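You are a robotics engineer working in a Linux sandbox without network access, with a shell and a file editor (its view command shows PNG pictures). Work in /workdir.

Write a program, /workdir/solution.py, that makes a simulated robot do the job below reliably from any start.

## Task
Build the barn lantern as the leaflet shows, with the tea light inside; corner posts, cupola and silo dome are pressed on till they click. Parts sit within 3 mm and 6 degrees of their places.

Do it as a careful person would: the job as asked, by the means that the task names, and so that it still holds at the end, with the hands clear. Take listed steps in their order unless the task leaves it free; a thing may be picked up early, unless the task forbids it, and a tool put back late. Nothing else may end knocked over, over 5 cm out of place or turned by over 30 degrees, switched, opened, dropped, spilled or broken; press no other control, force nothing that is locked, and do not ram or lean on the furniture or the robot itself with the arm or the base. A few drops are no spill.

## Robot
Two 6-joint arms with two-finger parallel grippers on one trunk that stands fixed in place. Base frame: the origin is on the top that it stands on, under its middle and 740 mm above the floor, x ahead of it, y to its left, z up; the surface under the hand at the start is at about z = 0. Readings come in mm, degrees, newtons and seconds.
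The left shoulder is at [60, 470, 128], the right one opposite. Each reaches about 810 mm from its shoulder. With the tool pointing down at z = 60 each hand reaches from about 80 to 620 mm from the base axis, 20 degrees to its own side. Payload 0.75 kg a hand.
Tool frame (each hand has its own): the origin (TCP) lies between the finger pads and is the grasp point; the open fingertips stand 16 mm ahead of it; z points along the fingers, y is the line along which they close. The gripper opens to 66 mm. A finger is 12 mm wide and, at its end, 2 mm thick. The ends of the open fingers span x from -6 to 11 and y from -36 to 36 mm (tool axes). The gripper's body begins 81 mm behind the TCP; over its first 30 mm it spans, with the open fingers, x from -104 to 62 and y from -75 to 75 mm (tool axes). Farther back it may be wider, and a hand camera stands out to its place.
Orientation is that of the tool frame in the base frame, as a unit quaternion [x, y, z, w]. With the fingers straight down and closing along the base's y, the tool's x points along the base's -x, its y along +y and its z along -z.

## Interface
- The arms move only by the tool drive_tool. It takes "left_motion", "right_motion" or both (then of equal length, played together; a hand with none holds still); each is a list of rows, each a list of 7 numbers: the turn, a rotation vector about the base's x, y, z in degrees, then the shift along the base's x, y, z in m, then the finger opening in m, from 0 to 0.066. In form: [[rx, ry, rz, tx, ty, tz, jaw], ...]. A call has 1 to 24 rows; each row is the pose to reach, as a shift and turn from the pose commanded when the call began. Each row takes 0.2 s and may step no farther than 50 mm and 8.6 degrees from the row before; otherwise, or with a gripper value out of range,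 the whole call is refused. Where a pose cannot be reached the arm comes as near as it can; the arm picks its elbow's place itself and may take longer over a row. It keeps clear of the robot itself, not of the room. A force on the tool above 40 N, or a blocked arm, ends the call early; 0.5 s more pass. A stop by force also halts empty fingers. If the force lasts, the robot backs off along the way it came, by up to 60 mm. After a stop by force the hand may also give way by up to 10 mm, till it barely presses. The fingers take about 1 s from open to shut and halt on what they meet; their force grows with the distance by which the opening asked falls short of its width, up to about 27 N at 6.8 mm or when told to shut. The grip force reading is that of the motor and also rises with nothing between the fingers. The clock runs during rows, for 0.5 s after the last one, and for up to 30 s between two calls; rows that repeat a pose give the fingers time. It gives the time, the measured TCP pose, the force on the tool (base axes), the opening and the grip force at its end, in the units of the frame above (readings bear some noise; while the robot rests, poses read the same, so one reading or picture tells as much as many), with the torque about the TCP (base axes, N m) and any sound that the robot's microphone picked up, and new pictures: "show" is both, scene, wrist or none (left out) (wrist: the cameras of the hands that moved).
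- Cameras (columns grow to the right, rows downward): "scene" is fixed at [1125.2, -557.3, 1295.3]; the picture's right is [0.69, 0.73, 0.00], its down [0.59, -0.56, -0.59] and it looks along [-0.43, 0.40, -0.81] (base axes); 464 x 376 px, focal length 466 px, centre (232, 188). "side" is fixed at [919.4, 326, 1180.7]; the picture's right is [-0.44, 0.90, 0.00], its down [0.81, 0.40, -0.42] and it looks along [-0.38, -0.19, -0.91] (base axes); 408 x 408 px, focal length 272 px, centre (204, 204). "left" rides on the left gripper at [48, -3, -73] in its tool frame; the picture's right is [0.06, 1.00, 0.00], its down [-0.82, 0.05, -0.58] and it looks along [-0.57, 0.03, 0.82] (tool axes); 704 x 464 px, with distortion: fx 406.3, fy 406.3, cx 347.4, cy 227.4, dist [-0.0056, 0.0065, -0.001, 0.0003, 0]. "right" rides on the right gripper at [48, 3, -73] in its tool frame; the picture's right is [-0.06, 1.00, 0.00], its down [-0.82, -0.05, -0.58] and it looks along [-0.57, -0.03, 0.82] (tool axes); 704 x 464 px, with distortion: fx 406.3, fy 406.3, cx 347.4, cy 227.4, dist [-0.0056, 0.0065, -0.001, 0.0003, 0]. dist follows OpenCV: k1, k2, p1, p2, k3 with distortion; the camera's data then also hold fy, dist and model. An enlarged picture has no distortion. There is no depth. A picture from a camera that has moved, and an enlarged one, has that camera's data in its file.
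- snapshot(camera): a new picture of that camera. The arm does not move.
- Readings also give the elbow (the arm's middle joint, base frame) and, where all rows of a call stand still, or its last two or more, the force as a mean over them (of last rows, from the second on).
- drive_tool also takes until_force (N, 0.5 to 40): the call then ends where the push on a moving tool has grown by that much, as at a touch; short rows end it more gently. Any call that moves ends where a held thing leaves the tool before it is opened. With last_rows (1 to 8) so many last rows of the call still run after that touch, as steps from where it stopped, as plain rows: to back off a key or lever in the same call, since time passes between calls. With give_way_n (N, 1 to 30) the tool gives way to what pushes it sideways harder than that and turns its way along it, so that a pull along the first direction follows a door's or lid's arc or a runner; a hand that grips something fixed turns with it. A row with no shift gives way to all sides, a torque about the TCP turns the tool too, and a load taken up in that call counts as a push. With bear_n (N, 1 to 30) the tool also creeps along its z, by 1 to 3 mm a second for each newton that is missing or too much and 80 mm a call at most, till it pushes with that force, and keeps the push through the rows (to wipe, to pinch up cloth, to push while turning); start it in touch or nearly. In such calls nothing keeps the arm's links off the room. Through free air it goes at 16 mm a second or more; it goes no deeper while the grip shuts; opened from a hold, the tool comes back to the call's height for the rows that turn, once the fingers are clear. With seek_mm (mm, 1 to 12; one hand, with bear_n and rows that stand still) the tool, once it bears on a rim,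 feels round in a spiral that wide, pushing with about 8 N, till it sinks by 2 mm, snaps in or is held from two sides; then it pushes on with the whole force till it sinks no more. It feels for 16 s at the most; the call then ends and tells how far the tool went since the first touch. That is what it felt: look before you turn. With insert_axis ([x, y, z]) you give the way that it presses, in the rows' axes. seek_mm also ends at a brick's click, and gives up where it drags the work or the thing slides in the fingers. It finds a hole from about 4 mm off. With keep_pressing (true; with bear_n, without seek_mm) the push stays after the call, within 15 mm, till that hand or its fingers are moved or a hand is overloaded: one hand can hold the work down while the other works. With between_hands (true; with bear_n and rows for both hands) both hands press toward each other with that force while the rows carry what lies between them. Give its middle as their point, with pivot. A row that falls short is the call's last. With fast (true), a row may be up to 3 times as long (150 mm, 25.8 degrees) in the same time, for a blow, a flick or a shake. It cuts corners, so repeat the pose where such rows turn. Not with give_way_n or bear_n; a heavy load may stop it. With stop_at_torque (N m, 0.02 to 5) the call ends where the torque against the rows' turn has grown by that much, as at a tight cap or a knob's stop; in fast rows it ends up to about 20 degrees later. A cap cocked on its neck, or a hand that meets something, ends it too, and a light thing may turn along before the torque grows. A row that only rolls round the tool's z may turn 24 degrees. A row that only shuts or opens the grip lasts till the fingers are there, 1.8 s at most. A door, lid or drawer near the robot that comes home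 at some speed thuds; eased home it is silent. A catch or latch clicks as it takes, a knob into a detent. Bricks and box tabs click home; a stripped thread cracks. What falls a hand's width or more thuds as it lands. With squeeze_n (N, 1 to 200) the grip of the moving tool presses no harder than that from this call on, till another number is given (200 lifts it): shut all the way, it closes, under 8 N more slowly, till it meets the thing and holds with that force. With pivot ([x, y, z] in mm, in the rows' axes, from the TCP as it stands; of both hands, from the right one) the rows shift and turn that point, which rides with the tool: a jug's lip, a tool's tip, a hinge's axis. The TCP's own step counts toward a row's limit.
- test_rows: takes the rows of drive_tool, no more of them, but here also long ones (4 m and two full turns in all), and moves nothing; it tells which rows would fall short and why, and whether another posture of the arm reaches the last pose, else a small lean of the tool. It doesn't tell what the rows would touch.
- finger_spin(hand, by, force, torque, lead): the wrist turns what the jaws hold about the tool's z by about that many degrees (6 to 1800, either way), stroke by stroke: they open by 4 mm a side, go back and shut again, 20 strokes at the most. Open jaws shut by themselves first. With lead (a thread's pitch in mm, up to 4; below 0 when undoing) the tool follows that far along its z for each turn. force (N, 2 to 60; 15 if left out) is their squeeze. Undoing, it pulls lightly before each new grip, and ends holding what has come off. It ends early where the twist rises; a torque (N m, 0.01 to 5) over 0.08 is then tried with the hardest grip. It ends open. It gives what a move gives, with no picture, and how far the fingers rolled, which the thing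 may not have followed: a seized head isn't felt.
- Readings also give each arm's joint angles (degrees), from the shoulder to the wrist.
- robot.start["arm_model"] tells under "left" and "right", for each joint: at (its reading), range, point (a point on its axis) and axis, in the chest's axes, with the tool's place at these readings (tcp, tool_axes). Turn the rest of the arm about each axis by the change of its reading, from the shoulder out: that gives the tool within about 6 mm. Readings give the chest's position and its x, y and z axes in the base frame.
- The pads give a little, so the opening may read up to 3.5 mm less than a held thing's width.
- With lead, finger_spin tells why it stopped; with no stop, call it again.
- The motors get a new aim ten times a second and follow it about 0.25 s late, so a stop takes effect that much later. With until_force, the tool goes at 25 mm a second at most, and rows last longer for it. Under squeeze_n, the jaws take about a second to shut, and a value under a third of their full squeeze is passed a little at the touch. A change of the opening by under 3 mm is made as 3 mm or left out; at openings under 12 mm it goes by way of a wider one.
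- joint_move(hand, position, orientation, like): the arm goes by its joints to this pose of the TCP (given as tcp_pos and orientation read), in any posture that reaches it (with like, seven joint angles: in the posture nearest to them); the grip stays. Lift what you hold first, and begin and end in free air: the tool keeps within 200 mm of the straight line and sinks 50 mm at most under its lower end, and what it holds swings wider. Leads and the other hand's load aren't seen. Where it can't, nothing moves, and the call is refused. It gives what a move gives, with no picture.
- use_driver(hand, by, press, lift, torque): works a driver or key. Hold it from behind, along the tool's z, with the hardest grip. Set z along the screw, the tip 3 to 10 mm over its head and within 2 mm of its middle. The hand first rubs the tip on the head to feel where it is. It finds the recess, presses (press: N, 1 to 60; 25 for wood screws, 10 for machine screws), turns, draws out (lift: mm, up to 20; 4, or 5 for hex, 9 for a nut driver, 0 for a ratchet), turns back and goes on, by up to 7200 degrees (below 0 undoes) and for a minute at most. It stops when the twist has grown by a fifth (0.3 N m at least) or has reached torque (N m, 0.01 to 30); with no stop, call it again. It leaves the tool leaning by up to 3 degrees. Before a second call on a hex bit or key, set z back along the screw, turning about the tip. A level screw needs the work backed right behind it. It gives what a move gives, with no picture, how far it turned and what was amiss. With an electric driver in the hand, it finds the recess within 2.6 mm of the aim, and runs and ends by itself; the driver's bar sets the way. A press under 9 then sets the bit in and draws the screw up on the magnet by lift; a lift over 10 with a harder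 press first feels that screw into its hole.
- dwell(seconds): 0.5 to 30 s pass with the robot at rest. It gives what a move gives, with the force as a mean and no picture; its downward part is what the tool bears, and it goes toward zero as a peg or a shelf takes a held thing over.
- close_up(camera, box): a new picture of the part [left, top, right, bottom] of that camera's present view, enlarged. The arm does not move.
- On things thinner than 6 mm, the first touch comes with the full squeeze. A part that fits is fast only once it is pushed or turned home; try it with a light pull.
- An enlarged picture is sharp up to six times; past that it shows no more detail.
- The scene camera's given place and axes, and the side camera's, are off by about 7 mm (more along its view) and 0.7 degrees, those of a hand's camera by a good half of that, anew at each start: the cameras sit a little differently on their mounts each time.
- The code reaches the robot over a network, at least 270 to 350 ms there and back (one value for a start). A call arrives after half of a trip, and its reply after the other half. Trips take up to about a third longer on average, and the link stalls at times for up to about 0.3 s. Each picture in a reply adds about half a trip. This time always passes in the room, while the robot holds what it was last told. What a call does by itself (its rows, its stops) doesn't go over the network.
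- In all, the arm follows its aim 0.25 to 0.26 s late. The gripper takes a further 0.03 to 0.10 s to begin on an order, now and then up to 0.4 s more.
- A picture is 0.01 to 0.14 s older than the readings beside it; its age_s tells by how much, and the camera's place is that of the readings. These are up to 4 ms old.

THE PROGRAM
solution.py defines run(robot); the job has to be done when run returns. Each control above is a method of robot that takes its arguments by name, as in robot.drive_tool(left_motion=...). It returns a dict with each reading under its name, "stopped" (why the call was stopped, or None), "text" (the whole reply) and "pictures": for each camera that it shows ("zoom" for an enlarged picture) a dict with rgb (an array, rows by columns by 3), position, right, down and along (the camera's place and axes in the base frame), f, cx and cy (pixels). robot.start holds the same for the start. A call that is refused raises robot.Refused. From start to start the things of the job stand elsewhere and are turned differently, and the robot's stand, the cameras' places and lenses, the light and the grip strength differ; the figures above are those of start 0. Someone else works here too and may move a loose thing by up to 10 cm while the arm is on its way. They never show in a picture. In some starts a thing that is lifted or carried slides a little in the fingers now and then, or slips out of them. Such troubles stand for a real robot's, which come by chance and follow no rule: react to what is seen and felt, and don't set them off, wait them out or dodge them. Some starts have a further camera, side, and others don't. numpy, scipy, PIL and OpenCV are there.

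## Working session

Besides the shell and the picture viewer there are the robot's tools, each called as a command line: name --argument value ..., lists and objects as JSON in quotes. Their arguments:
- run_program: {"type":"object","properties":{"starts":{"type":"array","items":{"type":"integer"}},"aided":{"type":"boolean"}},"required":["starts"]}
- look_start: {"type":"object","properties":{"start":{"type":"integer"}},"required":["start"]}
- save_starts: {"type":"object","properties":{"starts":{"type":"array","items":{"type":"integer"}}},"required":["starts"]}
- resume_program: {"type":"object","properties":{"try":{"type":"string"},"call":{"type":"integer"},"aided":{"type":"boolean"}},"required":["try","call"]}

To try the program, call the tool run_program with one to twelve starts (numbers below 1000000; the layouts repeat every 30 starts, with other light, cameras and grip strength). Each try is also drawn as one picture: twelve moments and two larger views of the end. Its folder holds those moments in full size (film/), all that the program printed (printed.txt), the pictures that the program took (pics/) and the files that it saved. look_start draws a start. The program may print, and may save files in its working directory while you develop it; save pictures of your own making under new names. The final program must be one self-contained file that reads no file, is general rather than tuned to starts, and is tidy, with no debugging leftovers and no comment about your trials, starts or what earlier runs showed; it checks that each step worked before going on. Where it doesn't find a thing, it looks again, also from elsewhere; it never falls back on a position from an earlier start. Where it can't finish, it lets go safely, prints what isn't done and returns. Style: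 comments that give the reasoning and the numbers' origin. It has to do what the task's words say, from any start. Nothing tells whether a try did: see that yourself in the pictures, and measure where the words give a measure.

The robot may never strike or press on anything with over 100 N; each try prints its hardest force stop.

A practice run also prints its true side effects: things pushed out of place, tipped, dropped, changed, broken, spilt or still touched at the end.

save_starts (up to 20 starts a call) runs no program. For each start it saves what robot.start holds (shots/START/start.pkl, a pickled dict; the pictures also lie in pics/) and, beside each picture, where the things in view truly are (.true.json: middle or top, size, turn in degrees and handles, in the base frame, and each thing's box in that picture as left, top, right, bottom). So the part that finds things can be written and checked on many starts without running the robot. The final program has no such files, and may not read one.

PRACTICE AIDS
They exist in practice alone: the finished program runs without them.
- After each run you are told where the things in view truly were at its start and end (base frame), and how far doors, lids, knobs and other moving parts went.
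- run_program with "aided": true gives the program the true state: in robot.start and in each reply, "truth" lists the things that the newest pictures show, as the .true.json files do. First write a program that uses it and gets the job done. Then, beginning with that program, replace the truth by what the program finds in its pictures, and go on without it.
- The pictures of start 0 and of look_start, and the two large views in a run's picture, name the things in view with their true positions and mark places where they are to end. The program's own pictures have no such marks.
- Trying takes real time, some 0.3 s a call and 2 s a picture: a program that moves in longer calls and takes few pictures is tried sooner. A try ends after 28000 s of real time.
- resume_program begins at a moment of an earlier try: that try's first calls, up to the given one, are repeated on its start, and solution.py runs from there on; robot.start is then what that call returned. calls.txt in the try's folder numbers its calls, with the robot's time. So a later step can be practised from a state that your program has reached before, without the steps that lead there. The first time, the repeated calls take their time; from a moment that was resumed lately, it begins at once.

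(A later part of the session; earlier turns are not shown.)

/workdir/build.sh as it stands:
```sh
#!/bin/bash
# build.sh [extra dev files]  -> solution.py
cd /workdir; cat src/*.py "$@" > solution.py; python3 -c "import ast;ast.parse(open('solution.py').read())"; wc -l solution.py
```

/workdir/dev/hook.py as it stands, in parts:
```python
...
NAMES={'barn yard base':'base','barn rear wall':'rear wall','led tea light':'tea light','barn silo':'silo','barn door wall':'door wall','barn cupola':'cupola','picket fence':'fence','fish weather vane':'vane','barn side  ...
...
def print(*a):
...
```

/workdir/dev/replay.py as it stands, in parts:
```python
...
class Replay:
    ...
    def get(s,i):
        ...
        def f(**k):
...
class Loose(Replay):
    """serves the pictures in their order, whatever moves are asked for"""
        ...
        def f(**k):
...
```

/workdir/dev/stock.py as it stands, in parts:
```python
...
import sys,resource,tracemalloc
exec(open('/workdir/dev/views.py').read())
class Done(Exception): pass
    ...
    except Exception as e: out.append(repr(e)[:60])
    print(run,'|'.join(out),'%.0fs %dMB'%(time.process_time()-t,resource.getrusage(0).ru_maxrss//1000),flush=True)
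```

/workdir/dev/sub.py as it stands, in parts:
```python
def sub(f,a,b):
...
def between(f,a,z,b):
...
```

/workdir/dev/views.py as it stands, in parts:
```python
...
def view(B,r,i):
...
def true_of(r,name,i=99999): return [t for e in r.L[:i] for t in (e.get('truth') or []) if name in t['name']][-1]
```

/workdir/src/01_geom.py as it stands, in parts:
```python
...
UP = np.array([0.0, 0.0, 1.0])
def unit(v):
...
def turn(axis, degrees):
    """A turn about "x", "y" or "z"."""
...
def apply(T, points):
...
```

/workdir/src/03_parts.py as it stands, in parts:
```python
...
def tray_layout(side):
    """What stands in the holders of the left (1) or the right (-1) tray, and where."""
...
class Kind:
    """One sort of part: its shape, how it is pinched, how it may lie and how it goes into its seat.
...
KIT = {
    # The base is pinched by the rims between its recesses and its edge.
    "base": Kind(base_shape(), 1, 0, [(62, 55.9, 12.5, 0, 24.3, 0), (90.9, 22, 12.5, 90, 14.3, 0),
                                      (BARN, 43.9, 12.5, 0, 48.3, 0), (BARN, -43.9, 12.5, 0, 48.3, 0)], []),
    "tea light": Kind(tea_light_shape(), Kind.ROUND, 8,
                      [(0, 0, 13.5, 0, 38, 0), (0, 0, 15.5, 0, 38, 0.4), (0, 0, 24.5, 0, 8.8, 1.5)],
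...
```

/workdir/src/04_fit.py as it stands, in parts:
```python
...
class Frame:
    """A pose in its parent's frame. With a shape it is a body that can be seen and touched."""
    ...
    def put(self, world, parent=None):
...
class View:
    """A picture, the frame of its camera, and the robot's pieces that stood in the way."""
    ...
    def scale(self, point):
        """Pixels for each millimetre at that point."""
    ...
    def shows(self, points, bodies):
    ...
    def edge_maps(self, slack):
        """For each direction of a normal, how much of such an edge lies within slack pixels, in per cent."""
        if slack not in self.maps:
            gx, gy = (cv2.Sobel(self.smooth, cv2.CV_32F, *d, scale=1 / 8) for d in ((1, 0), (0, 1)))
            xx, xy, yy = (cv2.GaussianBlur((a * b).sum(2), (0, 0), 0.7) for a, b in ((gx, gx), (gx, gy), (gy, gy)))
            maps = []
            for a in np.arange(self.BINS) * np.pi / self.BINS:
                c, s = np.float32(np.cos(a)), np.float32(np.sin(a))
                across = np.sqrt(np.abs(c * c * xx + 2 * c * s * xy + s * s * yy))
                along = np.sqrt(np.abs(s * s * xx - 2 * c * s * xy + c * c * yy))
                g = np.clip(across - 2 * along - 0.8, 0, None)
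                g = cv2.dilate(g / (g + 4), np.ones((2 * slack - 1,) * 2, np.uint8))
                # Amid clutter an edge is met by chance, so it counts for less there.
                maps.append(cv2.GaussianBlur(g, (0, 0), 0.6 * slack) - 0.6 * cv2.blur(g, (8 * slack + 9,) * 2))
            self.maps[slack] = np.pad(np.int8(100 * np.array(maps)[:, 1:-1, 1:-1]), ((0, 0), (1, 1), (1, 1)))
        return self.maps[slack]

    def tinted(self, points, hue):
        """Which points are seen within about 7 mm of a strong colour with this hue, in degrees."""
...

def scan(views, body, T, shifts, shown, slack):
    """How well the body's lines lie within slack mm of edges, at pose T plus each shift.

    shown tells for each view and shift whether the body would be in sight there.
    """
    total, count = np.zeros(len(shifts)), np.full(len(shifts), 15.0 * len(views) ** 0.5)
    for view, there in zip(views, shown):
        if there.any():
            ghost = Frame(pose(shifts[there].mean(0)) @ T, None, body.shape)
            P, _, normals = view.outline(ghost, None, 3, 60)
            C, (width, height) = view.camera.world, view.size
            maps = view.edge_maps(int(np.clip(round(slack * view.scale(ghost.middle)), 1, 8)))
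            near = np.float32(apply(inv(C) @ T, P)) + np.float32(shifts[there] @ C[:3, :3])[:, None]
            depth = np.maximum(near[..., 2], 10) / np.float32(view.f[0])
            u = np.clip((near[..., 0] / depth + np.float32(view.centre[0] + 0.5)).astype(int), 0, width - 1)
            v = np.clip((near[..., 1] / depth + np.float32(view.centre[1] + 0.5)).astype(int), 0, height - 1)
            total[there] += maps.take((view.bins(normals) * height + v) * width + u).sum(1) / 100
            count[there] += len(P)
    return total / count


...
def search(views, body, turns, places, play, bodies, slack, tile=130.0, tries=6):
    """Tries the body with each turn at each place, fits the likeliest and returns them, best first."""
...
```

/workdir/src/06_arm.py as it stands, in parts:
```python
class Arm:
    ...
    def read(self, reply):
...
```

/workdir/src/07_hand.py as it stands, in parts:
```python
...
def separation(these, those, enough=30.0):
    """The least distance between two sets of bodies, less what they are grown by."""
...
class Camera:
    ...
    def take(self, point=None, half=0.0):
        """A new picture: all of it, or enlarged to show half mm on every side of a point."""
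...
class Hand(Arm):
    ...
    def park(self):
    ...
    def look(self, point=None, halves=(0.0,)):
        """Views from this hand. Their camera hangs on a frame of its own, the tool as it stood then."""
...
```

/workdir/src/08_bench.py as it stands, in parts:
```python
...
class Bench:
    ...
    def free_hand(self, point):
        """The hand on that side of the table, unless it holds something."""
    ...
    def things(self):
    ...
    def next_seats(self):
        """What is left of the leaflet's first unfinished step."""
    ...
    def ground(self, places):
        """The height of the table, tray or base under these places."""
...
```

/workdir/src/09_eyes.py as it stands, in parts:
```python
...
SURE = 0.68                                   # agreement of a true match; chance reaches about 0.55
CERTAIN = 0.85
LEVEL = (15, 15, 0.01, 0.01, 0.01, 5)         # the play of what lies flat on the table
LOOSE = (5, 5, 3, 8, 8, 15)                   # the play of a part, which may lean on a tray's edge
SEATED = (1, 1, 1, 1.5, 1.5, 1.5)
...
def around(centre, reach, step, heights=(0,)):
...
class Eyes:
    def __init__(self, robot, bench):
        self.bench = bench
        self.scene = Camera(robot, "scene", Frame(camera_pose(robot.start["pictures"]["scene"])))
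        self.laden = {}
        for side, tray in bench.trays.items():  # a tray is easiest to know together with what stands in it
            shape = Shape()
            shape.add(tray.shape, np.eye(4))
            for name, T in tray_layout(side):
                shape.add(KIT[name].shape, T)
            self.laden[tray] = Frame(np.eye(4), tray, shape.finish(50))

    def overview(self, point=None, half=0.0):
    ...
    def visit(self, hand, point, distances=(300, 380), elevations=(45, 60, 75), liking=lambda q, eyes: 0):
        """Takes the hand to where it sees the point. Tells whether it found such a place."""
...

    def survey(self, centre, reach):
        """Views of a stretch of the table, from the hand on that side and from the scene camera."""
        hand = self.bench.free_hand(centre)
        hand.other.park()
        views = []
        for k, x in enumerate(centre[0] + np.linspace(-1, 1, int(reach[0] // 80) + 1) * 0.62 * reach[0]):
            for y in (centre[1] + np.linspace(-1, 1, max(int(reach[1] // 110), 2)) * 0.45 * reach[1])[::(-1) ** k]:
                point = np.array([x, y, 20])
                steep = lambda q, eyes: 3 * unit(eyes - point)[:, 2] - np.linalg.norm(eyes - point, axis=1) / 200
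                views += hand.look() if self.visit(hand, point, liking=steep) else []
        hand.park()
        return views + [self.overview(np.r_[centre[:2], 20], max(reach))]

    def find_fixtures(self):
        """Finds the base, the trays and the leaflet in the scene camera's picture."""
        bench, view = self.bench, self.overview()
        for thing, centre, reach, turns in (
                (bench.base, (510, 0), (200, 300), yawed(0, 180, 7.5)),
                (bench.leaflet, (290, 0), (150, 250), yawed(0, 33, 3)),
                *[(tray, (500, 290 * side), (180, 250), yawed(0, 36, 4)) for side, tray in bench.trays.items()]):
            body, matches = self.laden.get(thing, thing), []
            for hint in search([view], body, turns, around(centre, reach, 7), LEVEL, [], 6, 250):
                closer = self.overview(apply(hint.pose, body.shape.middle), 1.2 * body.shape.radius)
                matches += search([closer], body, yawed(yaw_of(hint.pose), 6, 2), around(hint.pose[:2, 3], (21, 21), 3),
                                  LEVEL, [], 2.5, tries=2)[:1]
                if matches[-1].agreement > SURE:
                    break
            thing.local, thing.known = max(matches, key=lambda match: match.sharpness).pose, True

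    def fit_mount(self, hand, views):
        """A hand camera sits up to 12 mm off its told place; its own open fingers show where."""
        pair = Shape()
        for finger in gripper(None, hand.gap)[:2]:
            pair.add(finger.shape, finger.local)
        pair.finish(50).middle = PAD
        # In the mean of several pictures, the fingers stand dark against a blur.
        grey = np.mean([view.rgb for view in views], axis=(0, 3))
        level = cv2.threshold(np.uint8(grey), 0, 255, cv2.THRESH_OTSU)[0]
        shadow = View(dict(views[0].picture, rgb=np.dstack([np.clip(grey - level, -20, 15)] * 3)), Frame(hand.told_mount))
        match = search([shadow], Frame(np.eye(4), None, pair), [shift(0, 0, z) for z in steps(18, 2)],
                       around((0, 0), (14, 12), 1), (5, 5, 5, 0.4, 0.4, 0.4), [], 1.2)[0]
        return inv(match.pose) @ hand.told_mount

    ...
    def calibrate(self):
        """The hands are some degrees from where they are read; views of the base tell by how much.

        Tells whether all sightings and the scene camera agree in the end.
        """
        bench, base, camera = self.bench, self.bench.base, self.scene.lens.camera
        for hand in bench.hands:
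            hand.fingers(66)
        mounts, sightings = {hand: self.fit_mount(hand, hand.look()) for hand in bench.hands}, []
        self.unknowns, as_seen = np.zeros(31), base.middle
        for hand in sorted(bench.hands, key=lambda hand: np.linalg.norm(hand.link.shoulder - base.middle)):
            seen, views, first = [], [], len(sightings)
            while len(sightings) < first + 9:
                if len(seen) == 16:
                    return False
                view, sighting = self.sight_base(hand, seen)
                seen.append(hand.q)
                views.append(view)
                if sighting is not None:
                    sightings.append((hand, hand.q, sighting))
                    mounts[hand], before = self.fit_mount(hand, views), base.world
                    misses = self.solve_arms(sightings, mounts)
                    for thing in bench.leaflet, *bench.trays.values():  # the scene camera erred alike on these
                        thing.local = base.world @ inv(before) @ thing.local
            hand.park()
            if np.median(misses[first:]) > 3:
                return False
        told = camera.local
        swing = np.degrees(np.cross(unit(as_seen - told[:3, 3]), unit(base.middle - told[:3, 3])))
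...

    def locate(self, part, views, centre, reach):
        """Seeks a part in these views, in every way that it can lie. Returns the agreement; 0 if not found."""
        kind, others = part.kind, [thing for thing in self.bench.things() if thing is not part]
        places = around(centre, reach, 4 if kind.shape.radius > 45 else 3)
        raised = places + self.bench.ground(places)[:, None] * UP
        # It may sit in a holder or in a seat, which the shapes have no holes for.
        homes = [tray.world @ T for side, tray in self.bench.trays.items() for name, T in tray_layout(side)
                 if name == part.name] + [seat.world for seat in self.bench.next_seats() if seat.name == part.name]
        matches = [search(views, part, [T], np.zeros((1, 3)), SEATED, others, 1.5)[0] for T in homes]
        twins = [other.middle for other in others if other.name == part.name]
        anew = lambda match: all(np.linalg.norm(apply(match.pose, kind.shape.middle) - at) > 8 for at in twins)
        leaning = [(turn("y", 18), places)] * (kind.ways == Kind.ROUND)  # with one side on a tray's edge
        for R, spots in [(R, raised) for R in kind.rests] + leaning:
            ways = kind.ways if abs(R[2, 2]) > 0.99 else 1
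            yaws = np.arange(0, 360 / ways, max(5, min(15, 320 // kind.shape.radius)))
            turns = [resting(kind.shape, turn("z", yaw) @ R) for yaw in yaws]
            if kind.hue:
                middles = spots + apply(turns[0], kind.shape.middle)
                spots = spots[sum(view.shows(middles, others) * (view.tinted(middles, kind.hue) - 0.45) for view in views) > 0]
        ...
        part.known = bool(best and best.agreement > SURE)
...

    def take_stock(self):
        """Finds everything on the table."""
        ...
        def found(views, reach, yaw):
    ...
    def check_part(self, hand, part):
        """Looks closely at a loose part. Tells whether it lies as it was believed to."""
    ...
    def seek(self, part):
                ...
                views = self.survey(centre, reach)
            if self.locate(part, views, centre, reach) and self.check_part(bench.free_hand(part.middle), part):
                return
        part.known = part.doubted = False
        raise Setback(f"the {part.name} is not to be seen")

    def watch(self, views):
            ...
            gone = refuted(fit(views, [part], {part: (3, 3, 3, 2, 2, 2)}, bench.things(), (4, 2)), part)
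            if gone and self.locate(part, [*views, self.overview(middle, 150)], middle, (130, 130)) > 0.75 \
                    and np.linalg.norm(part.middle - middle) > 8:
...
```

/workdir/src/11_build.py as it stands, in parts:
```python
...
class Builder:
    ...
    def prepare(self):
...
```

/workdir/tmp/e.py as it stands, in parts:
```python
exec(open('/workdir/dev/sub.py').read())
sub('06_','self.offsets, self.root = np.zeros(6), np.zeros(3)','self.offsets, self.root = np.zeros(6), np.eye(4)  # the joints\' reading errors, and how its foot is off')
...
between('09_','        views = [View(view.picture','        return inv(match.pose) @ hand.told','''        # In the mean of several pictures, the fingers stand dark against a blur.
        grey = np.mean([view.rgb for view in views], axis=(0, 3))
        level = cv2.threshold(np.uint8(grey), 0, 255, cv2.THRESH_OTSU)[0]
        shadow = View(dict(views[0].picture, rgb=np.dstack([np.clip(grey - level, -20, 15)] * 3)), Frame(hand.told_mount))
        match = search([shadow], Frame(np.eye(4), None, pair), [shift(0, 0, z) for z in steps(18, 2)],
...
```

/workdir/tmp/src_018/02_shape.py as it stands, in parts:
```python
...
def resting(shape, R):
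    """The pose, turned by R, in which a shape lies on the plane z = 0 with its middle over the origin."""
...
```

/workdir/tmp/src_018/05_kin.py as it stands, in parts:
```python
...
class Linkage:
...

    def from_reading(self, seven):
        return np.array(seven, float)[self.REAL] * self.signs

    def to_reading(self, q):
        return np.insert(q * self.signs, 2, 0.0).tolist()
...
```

View /workdir/start0/pics/000_scene.png

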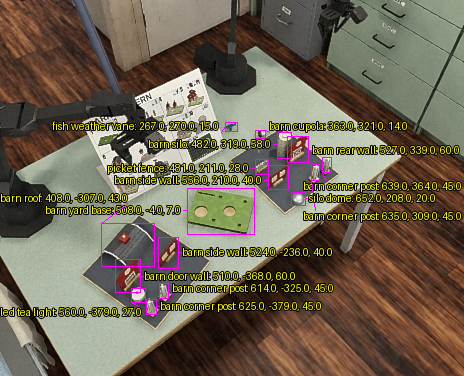

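```bash
cd /workdir && cat dev/sub.py && cat > tmp/e1.py <<'EOF'
exec(open('/workdir/dev/sub.py').read())
sub('04_fit','''        """For each direction of a normal, how much of such an edge lies within slack pixels, in per cent."""
        if slack not in self.maps:''','''        """For each direction of a normal, how much of such an edge lies within slack pixels, in per cent.

        Returns the maps, and how many pixels lie between their entries.
        """
        stride = (slack + 1) // 2
        if slack not in self.maps:''')
sub('04_fit','''            self.maps[slack] = np.pad(np.int8(100 * np.array(maps)[:, 1:-1, 1:-1]), ((0, 0), (1, 1), (1, 1)))
        return self.maps[slack]''','''            self.maps[slack] = np.array(maps)
        return self.maps[slack], stride''')
sub('04_fit','''                maps.append(cv2.GaussianBlur(g, (0, 0), 0.6 * slack) - 0.6 * cv2.blur(g, (8 * slack + 9,) * 2))
''','''                g = cv2.GaussianBlur(g, (0, 0), 0.6 * slack) - 0.6 * cv2.blur(g, (8 * slack + 9,) * 2)
                maps.append(np.pad(np.int8(100 * g[::stride, ::stride][1:-1, 1:-1]), 1))
''')
sub('04_fit','''            C, (width, height) = view.camera.world, view.size
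            maps = view.edge_maps(int(np.clip(round(slack * view.scale(ghost.middle)), 1, 8)))
''','''            maps, stride = view.edge_maps(int(np.clip(round(slack * view.scale(ghost.middle)), 1, 8)))
            C, (height, width), centre = view.camera.world, maps.shape[1:], np.float32(view.centre / stride + 0.5)
''')
sub('04_fit','''np.float32(view.f[0])
            u = np.clip((near[..., 0] / depth + np.float32(view.centre[0] + 0.5)).astype(int), 0, width - 1)
            v = np.clip((near[..., 1] / depth + np.float32(view.centre[1] + 0.5)).astype(int), 0, height - 1)''','''np.float32(view.f[0] / stride)
            u = np.clip((near[..., 0] / depth + centre[0]).astype(int), 0, width - 1)
            v = np.clip((near[..., 1] / depth + centre[1]).astype(int), 0, height - 1)''')
sub('09_eyes','def fit_mount(self, hand, views):','def fit_mount(self, hand, pictures):')
sub('09_eyes','grey = np.mean([view.rgb for view in views], axis=(0, 3))','grey = np.mean([picture["rgb"] for picture in pictures], axis=(0, 3))')
sub('09_eyes','View(dict(views[0].picture, rgb','View(dict(pictures[0], rgb')
sub('09_eyes','self.fit_mount(hand, hand.look())','self.fit_mount(hand, [hand.camera.take()])')
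sub('09_eyes','seen, views, first = [], [], len(sightings)','seen, pictures, first = [], [], len(sightings)')
sub('09_eyes','''                views.append(view)
''','''                pictures.append(view.picture)
''')
sub('09_eyes','self.fit_mount(hand, views), base.world','self.fit_mount(hand, pictures), base.world')
EOF
python3 tmp/e1.py
cat > dev/cache.py <<'EOF'
# pickles the builder and the survey views at the first locate
import sys,resource
exec(open('/workdir/dev/views.py').read())
class Done(Exception): pass
def g(s,p,views,*a):
    for v in views: v.maps={}; v.smooth=None
    r.L=[{k:e.get(k) for k in ('truth',)} for e in r.L[:r.i+1]]
    pickle.dump((B,views),open(f'/workdir/data/loc_{run}.pkl','wb')); raise Done
Eyes.locate=g
for run in sys.argv[1:]:
    t=time.process_time(); r=Loose(run); B=Builder(r)
    try: B.prepare()
    except Done: print(run,'ok',[p.name for p in B.bench.parts if not p.known and not p.kind.stands],end=' ')
    except Exception as e: print(run,repr(e)[:100],end=' ')
    print('%.0fs %dMB'%(time.process_time()-t,resource.getrusage(0).ru_maxrss//1000),flush=True)
EOF
export OMP_NUM_THREADS=1
(python3 dev/cache.py 019_start{9,3,6,8,11,1} > tmp/c1.txt 2>&1 &) ; timeout 570 python3 dev/cache.py 019_start{12,13,7,2,10,4}; cat tmp/c1.txt
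```

```text
def sub(f,a,b):
    f=f if '/' in f else [x for x in __import__('glob').glob('/workdir/src/*.py') if f in x.split('/')[-1]][0]
    s=open(f).read(); assert s.count(a)==1,(f,a,s.count(a)); open(f,'w').write(s.replace(a,b))
def between(f,a,z,b):
    f=f if '/' in f else [x for x in __import__('glob').glob('/workdir/src/*.py') if f in x.split('/')[-1]][0]
    s=open(f).read(); assert s.count(a)==1,(f,a,s.count(a)); i=s.index(a); j=s.index(z,i+1) if z else len(s); open(f,'w').write(s[:i]+b+s[j:])
019_start12 ok ['post'] 20s 228MB
019_start13 ok [] 20s 238MB
019_start9 ok [] 21s 231MBTraceback (most recent call last):
  File "/workdir/dev/cache.py", line 11, in <module>
    t=time.process_time(); r=Loose(run); B=Builder(r)
                             ~~~~~^^^^^
  File "<string>", line 5, in __init__
  File "<string>", line 10, in loadlog
FileNotFoundError: [Errno 2] No such file or directory: '/workdir/runs/019_start7/log.pkl'
```

```bash
cd /workdir && ls runs/01[89]*/log.pkl; ls -d runs/01[4-8]*/pics; export OMP_NUM_THREADS=1; timeout 570 python3 dev/cache.py 019_start{2,10,4} 018_start{0,5}; cat tmp/c1.txt
```

```text
runs/018_start0/log.pkl
runs/018_start1/log.pkl
runs/018_start2/log.pkl
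runs/018_start3/log.pkl
runs/018_start5/log.pkl
runs/018_start7/log.pkl
runs/019_start1/log.pkl
runs/019_start10/log.pkl
runs/019_start11/log.pkl
runs/019_start12/log.pkl
runs/019_start13/log.pkl
runs/019_start2/log.pkl
runs/019_start3/log.pkl
runs/019_start4/log.pkl
runs/019_start6/log.pkl
runs/019_start8/log.pkl
runs/019_start9/log.pkl
runs/014_start16/pics
runs/015_start0/pics
runs/015_start1/pics
runs/015_start2/pics
runs/016_start0/pics
runs/016_start1/pics
runs/016_start2/pics
runs/017_start0/pics
runs/017_start2/pics
runs/018_start0/pics
runs/018_start1/pics
runs/018_start2/pics
runs/018_start3/pics
runs/018_start5/pics
runs/018_start7/pics
019_start2 ok [] 21s 225MB
019_start10 ok [] 20s 238MB
019_start4 ok [] 20s 262MB
018_start0 AssertionError((15, 'right', {'camera': 'left'})) 2s 262MB
018_start5 AssertionError((15, 'right', {'camera': 'left'})) 2s 264MB
019_start9 ok [] 21s 231MB
019_start3 ok [] 21s 239MB
019_start6 ok [] 20s 252MB
019_start8 ok [] 20s 262MB
019_start11 ok [] 20s 272MB
```

```bash
cd /workdir && cat > tmp/e2.py <<'EOF'
exec(open('/workdir/dev/sub.py').read())
between('09_eyes','    def locate(self','    def take_stock','''    def locate(self, part, views, centre, reach, ruled_out=()):
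        """Seeks a part in these views, in every way that it can lie. Returns the agreement; 0 if not found."""
        kind, others = part.kind, [thing for thing in self.bench.things() if thing is not part]
        places = around(centre, reach, 4 if kind.shape.radius > 45 else 3)
        raised = places + self.bench.ground(places)[:, None] * UP
        # It may sit in a holder or in a seat, which the shapes have no holes for.
        homes = [tray.world @ T for side, tray in self.bench.trays.items() for name, T in tray_layout(side)
                 if name == part.name] + [seat.world for seat in self.bench.next_seats() if seat.name == part.name]
        matches = [search(views, part, [T], np.zeros((1, 3)), SEATED, others, 1.5)[0] for T in homes]
        taken = [other.middle for other in others if other.name == part.name] + list(ruled_out)
        anew = lambda match: all(np.linalg.norm(apply(match.pose, kind.shape.middle) - at) > 8 for at in taken)
        leaning = [(turn("y", 18), places)] * (kind.ways == Kind.ROUND)  # with one side on a tray's edge
        # A small part is sought where most views show its colour, then where any does, then everywhere.
        for share in (0.45, 0.01, -1) if kind.hue else (-1,):
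            for R, spots in [(R, raised) for R in kind.rests] + leaning:
                ways = kind.ways if abs(R[2, 2]) > 0.99 else 1
                yaws = np.arange(0, 360 / ways, max(5, min(15, 320 // kind.shape.radius)))
                turns = [resting(kind.shape, turn("z", yaw) @ R) for yaw in yaws]
                if any(match.agreement > CERTAIN for match in filter(anew, matches)):
                    break
                if share > 0:
                    middles = spots + apply(turns[0], kind.shape.middle)
                    spots = spots[sum(view.shows(middles, others) * (view.tinted(middles, kind.hue) - share)
                                      for view in views) > 0]
                if len(spots):
                    matches += [match for match in search(views, part, turns, spots, LOOSE, others, 2.5, 200)
                                if separation([Frame(match.pose, None, kind.shape)], others) > -4.5]
        best = max(filter(anew, matches), key=lambda match: match.sharpness * match.agreement, default=None)
        part.known = bool(best and best.agreement > SURE)
        if part.known:
            part.put(best.pose)
        return best.agreement if part.known else 0.0

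''')
EOF
python3 tmp/e2.py
cat > dev/loc.py <<'EOF'
import sys,resource
exec(open('/workdir/dev/views.py').read())
def load(run):
    B,views=pickle.load(open(f'/workdir/data/loc_{run}.pkl','rb'))
    for v in views: v.smooth=cv2.GaussianBlur(v.rgb.astype(np.float32),(0,0),0.8)
    for p in B.bench.parts: p.kind=KIT[p.name]; p.shape=p.kind.shape
    return B,views,B.bench.hands[0].robot
Replay.__setstate__=lambda s,d:s.__dict__.update(d)
def err(B,r,p):
    T=[np.array(t['centre']) for e in r.L for t in e.get('truth') or [] if NAMES.get(t['name'])==p.name]
    return min(np.linalg.norm(p.middle-B.bench.base.middle+true_of(r,'base',5)['centre']-t) for t in T) if T else -1
if __name__=='__main__' and not os.environ.get('LIB'):
  for run in sys.argv[1:]:
    B,views,r=load(run); out=[]
    for p in sorted(B.bench.parts,key=lambda p:-p.shape.radius):
        if not p.known:
            t=time.process_time(); x=B.eyes.locate(p,views,(470,0),(280,620)); e=err(B,r,p)
            out.append('%s %.2f %.0fs%s'%(p.name[:4],x,time.process_time()-t,' BAD%.0f'%e if e>4 else ''))
    print(run,'|'.join(out),'%dMB'%(resource.getrusage(0).ru_maxrss//1000),flush=True)
    for v in views: v.maps={}; v.smooth=None
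    pickle.dump((B,views),open(f'/workdir/data/loc_{run}b.pkl','wb'))
EOF
export OMP_NUM_THREADS=1
(python3 dev/loc.py 019_start{9,3,6,8,11,1} > tmp/c1.txt 2>&1 &) ; timeout 570 python3 dev/loc.py 019_start{12,13,2,10,4}; cat tmp/c1.txt
```

```text
019_start12 roof 0.84 69s|silo 0.93 2s|post 0.84 20s|vane 0.85 21s|tea  0.93 3s|dome 0.87 16s|cupo 0.90 15s 334MB
019_start13 roof 0.91 12s BAD6|silo 0.94 3s BAD6|vane 0.89 2s BAD8|tea  0.94 3s|dome 0.88 2s BAD5|cupo 0.92 14s BAD5 334MB
019_start2 roof 0.94 12s|silo 0.90 3s|vane 0.91 2s|tea  0.96 3s|dome 0.79 15s|cupo 0.91 14s 349MB
019_start10 roof 0.89 12s|silo 0.87 3s|vane 0.84 49s|tea  0.92 3s|dome 0.82 16s|cupo 0.90 14s 367MB
019_start4 roof 0.90 12s|silo 0.92 3s|vane 0.78 48s|tea  0.92 3s|dome 0.79 15s|cupo 0.84 35s 374MB
019_start9 roof 0.94 12s|silo 0.87 3s|vane 0.89 7s|tea  0.95 3s|dome 0.85 5s|cupo 0.87 14s 307MB
019_start3 roof 0.88 12s|silo 0.89 3s|vane 0.91 8s|tea  0.94 3s|dome 0.79 15s|cupo 0.79 38s 337MB
019_start6 roof 0.93 12s|silo 0.85 3s|vane 0.89 4s|tea  0.94 3s|dome 0.85 3s BAD6|cupo 0.91 13s 345MB
019_start8 roof 0.90 11s|silo 0.91 3s|vane 0.85 2s|tea  0.96 3s|dome 0.87 2s|cupo 0.90 13s 345MB
019_start11 roof 0.88 13s|silo 0.91 3s|vane 0.89 2s|tea  0.93 3s|dome 0.86 3s|cupo 0.90 14s 373MB
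019_start1 roof 0.84 67s|silo 0.90 2s|vane 0.91 2s|tea  0.95 3s|dome 0.80 14s|cupo 0.92 14s 389MB
```

```bash
cd /workdir && cat > tmp/e3.py <<'EOF'
exec(open('/workdir/dev/sub.py').read())
between('09_eyes','        # A small part is sought where most','        best = max(filter(anew','''        # A small part is sought where most views show its colour, then where any does, then everywhere.
        rounds = [(0.45, CERTAIN), (0.01, CERTAIN), (0, LIKELY)] if kind.hue else [(0, CERTAIN)]
        for (share, enough), (R, spots) in itertools.product(rounds, [(R, raised) for R in kind.rests] + leaning):
            if any(match.agreement > enough for match in filter(anew, matches)):
                break
            ways = kind.ways if abs(R[2, 2]) > 0.99 else 1
            yaws = np.arange(0, 360 / ways, max(5, min(15, 320 // kind.shape.radius)))
            turns = [resting(kind.shape, turn("z", yaw) @ R) for yaw in yaws]
            if share:
                spots = spots[coloured(views, spots + apply(turns[0], kind.shape.middle), kind.hue, share, others)]
            if len(spots):
                matches += [match for match in search(views, part, turns, spots, LOOSE, others, 2.5, 200)
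                            if separation([Frame(match.pose, None, kind.shape)], others) > -4.5]
''')
sub('09_eyes','CERTAIN = 0.85\n','LIKELY, CERTAIN = 0.75, 0.85\n')
sub('09_eyes','(130, 130)) > 0.75','(130, 130)) > LIKELY')
sub('04_fit','''def scan(views,''','''def coloured(views, points, hue, share, bodies):
    """Which points have this hue in more than that share of the views that show them."""
    tints = np.array([view.tinted(points, hue) for view in views])
    some = tints.any(0)
    some[some] = sum(view.shows(points[some], bodies) * (tint[some] - share) for view, tint in zip(views, tints)) > 0
    return some


def scan(views,''')
between('09_eyes','    def survey(self','    def find_fixtures','''    def survey(self, centre, reach):
        """Views of a stretch of the table, from the hand on that side and from the scene camera."""
        hand, earlier, views = self.bench.free_hand(centre), cKDTree(self.lookouts), []

        def liking(q, eyes):  # steep, near, and from elsewhere than in earlier surveys
            return (3 * unit(eyes - point)[:, 2] - np.linalg.norm(eyes - point, axis=1) / 200
                    + np.minimum(earlier.query(eyes)[0], 120) / 60)

        hand.other.park()
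        for k, x in enumerate(centre[0] + np.linspace(-1, 1, int(reach[0] // 80) + 1) * 0.62 * reach[0]):
            for y in (centre[1] + np.linspace(-1, 1, max(int(reach[1] // 110), 2)) * 0.45 * reach[1])[::(-1) ** k]:
                point = np.array([x, y, 20])
                views += hand.look() if self.visit(hand, point, liking=liking) else []
        self.lookouts += [view.eye for view in views]
        hand.park()
        return views + [self.overview(np.r_[centre[:2], 20], max(reach))]

''')
sub('09_eyes','''        self.laden = {}
''','''        self.lookouts, self.laden = [self.scene.lens.eye], {}
''')
between('09_eyes','''            if self.locate(part, views, centre, reach) and self.check_part''','''        part.known = part.doubted = False''','''            ruled_out = []
            while len(ruled_out) < 3 and self.locate(part, views, centre, reach, ruled_out):
                ruled_out.append(part.middle)
                if self.check_part(bench.free_hand(part.middle), part):
                    return
''')
between('05_kin','    def from_reading','    def to_reading','')
EOF
python3 tmp/e3.py; grep -n from_reading -r src dev | head
export OMP_NUM_THREADS=1
(python3 dev/loc.py 019_start{9,3} > tmp/c1.txt 2>&1 &) ; timeout 570 python3 dev/loc.py 019_start{12,}; cat tmp/c1.txt
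```

```text
019_start12 roof 0.84 70s|silo 0.93 2s|post 0.84 20s|vane 0.85 13s|tea  0.93 3s|dome 0.87 15s|cupo 0.90 13s 326MB
019_start9 roof 0.94 13s|silo 0.87 3s|vane 0.89 3s|tea  0.95 3s|dome 0.85 5s|cupo 0.87 14s 304MB
019_start3 roof 0.88 12s|silo 0.89 3s|vane 0.91 3s|tea  0.94 3s|dome 0.79 16s|cupo 0.79 37s 338MBTraceback (most recent call last):
  File "/workdir/dev/loc.py", line 14, in <module>
    B,views,r=load(run); out=[]
              ~~~~^^^^^
  File "/workdir/dev/loc.py", line 4, in load
    B,views=pickle.load(open(f'/workdir/data/loc_{run}.pkl','rb'))
                        ~~~~^^^^^^^^^^^^^^^^^^^^^^^^^^^^^^^^^^^^^
FileNotFoundError: [Errno 2] No such file or directory: '/workdir/data/loc_019_start.pkl'
```

```bash
cd /workdir && ./build.sh dev/hook.py
```

```text
2236 solution.py
```

run_program --starts '[3,4,6,7,8,12]' --aided true

```text
start 3: the program ran to its end; ended at 1685 s after 947 calls; force stops 0; side effects: none; picture: runs/020_start3/film.png
truly, at the start (base frame, mm): barn yard base middle [534.0, 102.0, 7.0], turned -157.0 degrees; led tea light middle [613.0, -121.0, 27.0], turned 135.0 degrees; barn side wall middle [525.0, -128.0, 40.0], turned 99.0 degrees; barn side wall middle [483.0, 282.0, 40.0], turned 96.0 degrees; barn door wall middle [504.0, -260.0, 60.0], turned 99.0 degrees; barn rear wall middle [431.0, 404.0, 60.0], turned 96.0 degrees; barn roof middle [416.0, -165.0, 43.0], turned 99.0 degrees; fish weather vane middle [265.0, 309.0, 15.0], turned -5.0 degrees; barn silo middle [362.0, 414.0, 58.0], turned 71.0 degrees; picket fence middle [409.0, 269.0, 28.0], turned 96.0 degrees; barn corner post middle [618.0, -276.0, 45.0], turned 99.0 degrees; barn corner post middle [537.0,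 448.0, 45.0], turned 96.0 degrees; barn corner post middle [610.0, -222.0, 45.0], turned 99.0 degrees; barn corner post middle [542.0, 393.0, 45.0], turned 96.0 degrees; barn cupola middle [320.0, 181.0, 14.0], turned -130.0 degrees; silo dome middle [532.0, 271.0, 20.0], turned -116.0 degrees
truly, at the end (base frame, mm): barn yard base middle [372.0, 25.0, 7.0], turned 98.0 degrees; led tea light middle [376.0, -3.0, 24.0], turned 131.0 degrees; barn side wall middle [382.0, -44.0, 47.0], turned 8.0 degrees; barn side wall middle [371.0, 39.0, 47.0], turned 8.0 degrees; barn door wall middle [422.0, 4.0, 67.0], turned -82.0 degrees; barn rear wall middle [331.0, -9.0, 67.0], turned -82.0 degrees; barn roof middle [376.0, -3.0, 107.0], turned -82.0 degrees; fish weather vane middle [265.0, 309.0, 15.0], turned -5.0 degrees; barn silo middle [362.0, 414.0, 58.0], turned 71.0 degrees; picket fence middle [409.0, 269.0, 28.0], turned 96.0 degrees; barn corner post middle [336.0, -51.0, 42.0], turned -172.0 degrees; barn corner post middle [325.0, 32.0, 42.0], turned 97.0 degrees; barn corner post middle [427.0, -39.0, 42.0], turned 97.0 degrees; barn corner post middle [416.0, 45.0, 42.0], turned 8.0 degrees; barn cupola middle [230.0, 345.0, 14.0], turned 65.0 degrees; silo dome middle [532.0, 271.0, 20.0], turned -116.0 degrees
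seats 10 setbacks 8
cpu 189 wall 1875

start 4: the program ran to its end; ended at 1659 s after 928 calls; force stops 0; side effects: none; picture: runs/020_start4/film.png
truly, at the start (base frame, mm): barn yard base middle [544.0, -41.0, 7.0], turned -114.0 degrees; led tea light middle [543.0, -283.0, 27.0], turned -9.0 degrees; barn side wall middle [467.0, -253.0, 40.0], turned 96.0 degrees; barn side wall middle [530.0, 171.0, 40.0], turned 84.0 degrees; barn door wall middle [442.0, -384.0, 60.0], turned 96.0 degrees; barn rear wall middle [505.0, 302.0, 60.0], turned 84.0 degrees; barn roof middle [369.0, -256.0, 43.0], turned -92.0 degrees; fish weather vane middle [353.0, 109.0, 15.0], turned 162.0 degrees; barn silo middle [427.0, 376.0, 58.0], turned -105.0 degrees; picket fence middle [455.0, 175.0, 28.0], turned 84.0 degrees; barn corner post middle [555.0, -404.0, 45.0], turned 96.0 degrees; barn corner post middle [618.0, 322.0, 45.0], turned 84.0 degrees; barn corner post middle [548.0, -350.0, 45.0], turned 96.0 degrees; barn corner post middle [612.0, 267.0, 45.0], turned 84.0 degrees; barn cupola middle [362.0, 207.0, 22.0], turned 116.0 degrees; silo dome middle [629.0, 185.0, 20.0], turned -93.0 degrees
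truly, at the end (base frame, mm): barn yard base middle [415.0, -14.0, 7.0], turned -20.0 degrees; led tea light middle [389.0, -5.0, 24.0], turned 103.0 degrees; barn side wall middle [429.0, -19.0, 47.0], turned 70.0 degrees; barn side wall middle [350.0, 10.0, 47.0], turned 70.0 degrees; barn door wall middle [373.0, -48.0, 67.0], turned 160.0 degrees; barn rear wall middle [404.0, 39.0, 67.0], turned -20.0 degrees; barn roof middle [389.0, -4.0, 107.0], turned 160.0 degrees; fish weather vane middle [251.0, 399.0, 4.0], turned 74.0 degrees; barn silo middle [426.0, 376.0, 58.0], turned -105.0 degrees; picket fence middle [454.0, 175.0, 28.0], turned 84.0 degrees; barn corner post middle [334.0, -33.0, 42.0], turned -109.0 degrees; barn corner post middle [365.0, 53.0, 42.0], turned -20.0 degrees; barn corner post middle [412.0, -62.0, 42.0], turned 69.0 degrees; barn corner post middle [444.0, 24.0, 42.0], turned -20.0 degrees; barn cupola middle [389.0, -4.0, 152.0], turned 68.0 degrees; silo dome middle [628.0, 185.0, 20.0], turned -93.0 degrees
seats 11 setbacks 9
cpu 218 wall 1883

start 6: the program ran to its end; ended at 2026 s after 1083 calls; force stops 0; side effects: none; picture: runs/020_start6/film.png
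truly, at the start (base frame, mm): barn yard base middle [470.0, -111.0, 7.0], turned -169.0 degrees; led tea light middle [413.0, -416.0, 27.0], turned -69.0 degrees; barn side wall middle [411.0, -321.0, 40.0], turned 87.0 degrees; barn side wall middle [543.0, 93.0, 40.0], turned 75.0 degrees; barn door wall middle [365.0, -446.0, 60.0], turned 87.0 degrees; barn rear wall middle [537.0, 226.0, 60.0], turned 75.0 degrees; barn roof middle [313.0, -296.0, 43.0], turned -83.0 degrees; fish weather vane middle [336.0, 65.0, 4.0], turned 124.0 degrees; barn silo middle [448.0, 222.0, 58.0], turned -110.0 degrees; picket fence middle [470.0, 107.0, 28.0], turned 75.0 degrees; barn corner post middle [474.0, -484.0, 45.0], turned 87.0 degrees; barn corner post middle [652.0, 229.0, 45.0], turned 75.0 degrees; barn corner post middle [476.0, -429.0, 45.0], turned 87.0 degrees; barn corner post middle [638.0, 176.0, 45.0], turned 75.0 degrees; barn cupola middle [347.0, 171.0, 14.0], turned 20.0 degrees; silo dome middle [646.0, 20.0, 18.0], turned -123.0 degrees
truly, at the end (base frame, mm): barn yard base middle [369.0, -80.0, 7.0], turned -21.0 degrees; led tea light middle [344.0, -70.0, 24.0], turned -86.0 degrees; barn side wall middle [382.0, -85.0, 47.0], turned 69.0 degrees; barn side wall middle [304.0, -55.0, 47.0], turned 69.0 degrees; barn door wall middle [327.0, -113.0, 67.0], turned 159.0 degrees; barn rear wall middle [359.0, -28.0, 67.0], turned -21.0 degrees; barn roof middle [343.0, -70.0, 107.0], turned 159.0 degrees; fish weather vane middle [336.0, 65.0, 4.0], turned 124.0 degrees; barn silo middle [448.0, 222.0, 58.0], turned -110.0 degrees; picket fence middle [469.0, 107.0, 28.0], turned 75.0 degrees; barn corner post middle [399.0, -42.0, 42.0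], turned -111.0 degrees; barn corner post middle [320.0, -12.0, 42.0], turned -21.0 degrees; barn corner post middle [366.0, -128.0, 42.0], turned 159.0 degrees; barn corner post middle [288.0, -98.0, 42.0], turned -21.0 degrees; barn cupola middle [343.0, -70.0, 152.0], turned -57.0 degrees; silo dome middle [645.0, 20.0, 18.0], turned -123.0 degrees
seats 11 setbacks 9
cpu 239 wall 2201

start 7: the program ran to its end; ended at 2040 s after 1176 calls; force stops 0; side effects: none; picture: runs/020_start7/film.png
truly, at the start (base frame, mm): barn yard base middle [500.0, 10.0, 7.0], turned -177.0 degrees; led tea light middle [612.0, -351.0, 27.0], turned 87.0 degrees; barn side wall middle [571.0, -207.0, 40.0], turned 105.0 degrees; barn side wall middle [516.0, 237.0, 40.0], turned 94.0 degrees; barn door wall middle [564.0, -340.0, 60.0], turned 105.0 degrees; barn rear wall middle [466.0, 360.0, 60.0], turned 94.0 degrees; barn roof middle [466.0, -255.0, 43.0], turned 105.0 degrees; fish weather vane middle [269.0, 316.0, 15.0], turned -12.0 degrees; barn silo middle [384.0, 320.0, 58.0], turned -5.0 degrees; picket fence middle [441.0, 226.0, 28.0], turned 94.0 degrees; barn corner post middle [679.0, -344.0, 45.0], turned 105.0 degrees; barn corner post middle [573.0, 401.0, 45.0], turned 94.0 degrees; barn corner post middle [665.0, -291.0, 45.0], turned 105.0 degrees; barn corner post middle [577.0, 347.0, 45.0], turned 94.0 degrees; barn cupola middle [345.0, 253.0, 22.0], turned -16.0 degrees; silo dome middle [628.0, 180.0, 18.0], turned 170.0 degrees
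truly, at the end (base frame, mm): barn yard base middle [431.0, -15.0, 7.0], turned 98.0 degrees; led tea light middle [434.0, -43.0, 24.0], turned -1.0 degrees; barn side wall middle [441.0, -84.0, 47.0], turned 8.0 degrees; barn side wall middle [429.0, -1.0, 47.0], turned -172.0 degrees; barn door wall middle [480.0, -36.0, 67.0], turned -82.0 degrees; barn rear wall middle [389.0, -49.0, 67.0], turned 98.0 degrees; barn roof middle [434.0, -42.0, 107.0], turned -82.0 degrees; fish weather vane middle [434.0, -42.0, 173.0], turned 99.0 degrees; barn silo middle [400.0, 44.0, 55.0], turned 77.0 degrees; picket fence middle [470.0, 54.0, 25.0], turned 97.0 degrees; barn corner post middle [486.0, -78.0, 42.0], turned 98.0 degrees; barn corner post middle [474.0, 5.0, 42.0], turned -82.0 degrees; barn corner post middle [395.0, -90.0, 42.0], turned 98.0 degrees; barn corner post middle [383.0, -7.0, 42.0], turned 100.0 degrees; barn cupola middle [434.0, -42.0, 152.0], turned 112.0 degrees; silo dome middle [400.0, 44.0, 109.0], turned 148.0 degrees
seats 15 setbacks 0
cpu 198 wall 2272

start 8: the program ran to its end; ended at 2158 s after 1121 calls; force stops 0; side effects: none; picture: runs/020_start8/film.png
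truly, at the start (base frame, mm): barn yard base middle [436.0, 150.0, 7.0], turned -2.0 degrees; led tea light middle [571.0, -38.0, 27.0], turned -28.0 degrees; barn side wall middle [533.0, -65.0, 40.0], turned 93.0 degrees; barn side wall middle [472.0, 358.0, 40.0], turned 100.0 degrees; barn door wall middle [499.0, -194.0, 60.0], turned 93.0 degrees; barn rear wall middle [411.0, 476.0, 60.0], turned 100.0 degrees; barn roof middle [421.0, -91.0, 43.0], turned 93.0 degrees; fish weather vane middle [282.0, 331.0, 15.0], turned -16.0 degrees; barn silo middle [352.0, 486.0, 58.0], turned 48.0 degrees; picket fence middle [399.0, 340.0, 28.0], turned 100.0 degrees; barn corner post middle [611.0, -221.0, 45.0], turned 93.0 degrees; barn corner post middle [513.0, 527.0, 45.0], turned 100.0 degrees; barn corner post middle [608.0, -167.0, 45.0], turned 93.0 degrees; barn corner post middle [523.0, 473.0, 45.0], turned 100.0 degrees; barn cupola middle [286.0, 286.0, 14.0], turned 152.0 degrees; silo dome middle [576.0, 299.0, 17.0], turned -25.0 degrees
truly, at the end (base frame, mm): barn yard base middle [377.0, 100.0, 7.0], turned 89.0 degrees; led tea light middle [376.0, 71.0, 24.0], turned 7.0 degrees; barn side wall middle [375.0, 30.0, 47.0], turned -1.0 degrees; barn side wall middle [377.0, 114.0, 47.0], turned -2.0 degrees; barn door wall middle [422.0, 71.0, 67.0], turned 89.0 degrees; barn rear wall middle [330.0, 73.0, 67.0], turned -92.0 degrees; barn roof middle [375.0, 72.0, 107.0], turned 89.0 degrees; fish weather vane middle [375.0, 72.0, 173.0], turned 90.0 degrees; barn silo middle [357.0, 163.0, 55.0], turned 0.0 degrees; picket fence middle [427.0, 161.0, 25.0], turned -91.0 degrees; barn corner post middle [329.0, 31.0, 42.0], turned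 179.0 degrees; barn corner post middle [423.0, 113.0, 42.0], turned -1.0 degrees; barn corner post middle [421.0, 29.0, 42.0], turned 179.0 degrees; barn corner post middle [331.0, 115.0, 42.0], turned 2.0 degrees; barn cupola middle [375.0, 72.0, 152.0], turned 34.0 degrees; silo dome middle [357.0, 163.0, 109.0], turned -71.0 degrees
seats 15 setbacks 1
cpu 208 wall 2358

start 12: the program ran to its end; ended at 2022 s after 1128 calls; force stops 0; side effects: none; picture: runs/020_start12/film.png
truly, at the start (base frame, mm): barn yard base middle [484.0, 27.0, 7.0], turned 97.0 degrees; led tea light middle [635.0, -207.0, 27.0], turned 67.0 degrees; barn side wall middle [535.0, -165.0, 40.0], turned 92.0 degrees; barn side wall middle [504.0, 224.0, 40.0], turned 92.0 degrees; barn door wall middle [500.0, -294.0, 60.0], turned 92.0 degrees; barn rear wall middle [459.0, 350.0, 60.0], turned 92.0 degrees; barn roof middle [423.0, -189.0, 43.0], turned 92.0 degrees; barn silo middle [527.0, 376.0, 58.0], turned 92.0 degrees; picket fence middle [429.0, 216.0, 28.0], turned 92.0 degrees; barn corner post middle [611.0, -323.0, 45.0], turned 92.0 degrees; barn corner post middle [568.0, 386.0, 45.0], turned 92.0 degrees; barn corner post middle [609.0, -268.0, 45.0], turned 92.0 degrees; barn corner post middle [570.0, 331.0, 45.0], turned 92.0 degrees; barn cupola middle [332.0, 248.0, 22.0], turned -7.0 degrees; silo dome middle [621.0, 204.0, 18.0], turned -53.0 degrees; barn lantern leaflet middle [170.0, 29.0, 133.0], turned 95.0 degrees
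truly, at the end (base frame, mm): barn yard base middle [369.0, 1.0, 7.0], turned 99.0 degrees; led tea light middle [373.0, -27.0, 24.0], turned 79.0 degrees; barn side wall middle [380.0, -68.0, 47.0], turned 9.0 degrees; barn side wall middle [367.0, 14.0, 47.0], turned -171.0 degrees; barn door wall middle [419.0, -19.0, 67.0], turned -81.0 degrees; barn rear wall middle [328.0, -34.0, 67.0], turned -81.0 degrees; barn roof middle [373.0, -26.0, 107.0], turned 99.0 degrees; fish weather vane middle [373.0, -25.0, 173.0], turned 99.0 degrees; barn silo middle [338.0, 59.0, 55.0], turned 135.0 degrees; picket fence middle [407.0, 69.0, 25.0], turned -81.0 degrees; barn corner post middle [334.0, -76.0, 42.0], turned 99.0 degrees; barn corner post middle [412.0, 22.0, 42.0], turned -81.0 degrees; barn corner post middle [425.0, -61.0, 42.0], turned 99.0 degrees; barn corner post middle [321.0, 7.0, 42.0], turned 99.0 degrees; barn cupola middle [373.0, -26.0, 152.0], turned 114.0 degrees; silo dome middle [338.0, 59.0, 109.0], turned -102.0 degrees
seats 15 setbacks 0
cpu 248 wall 2323
```

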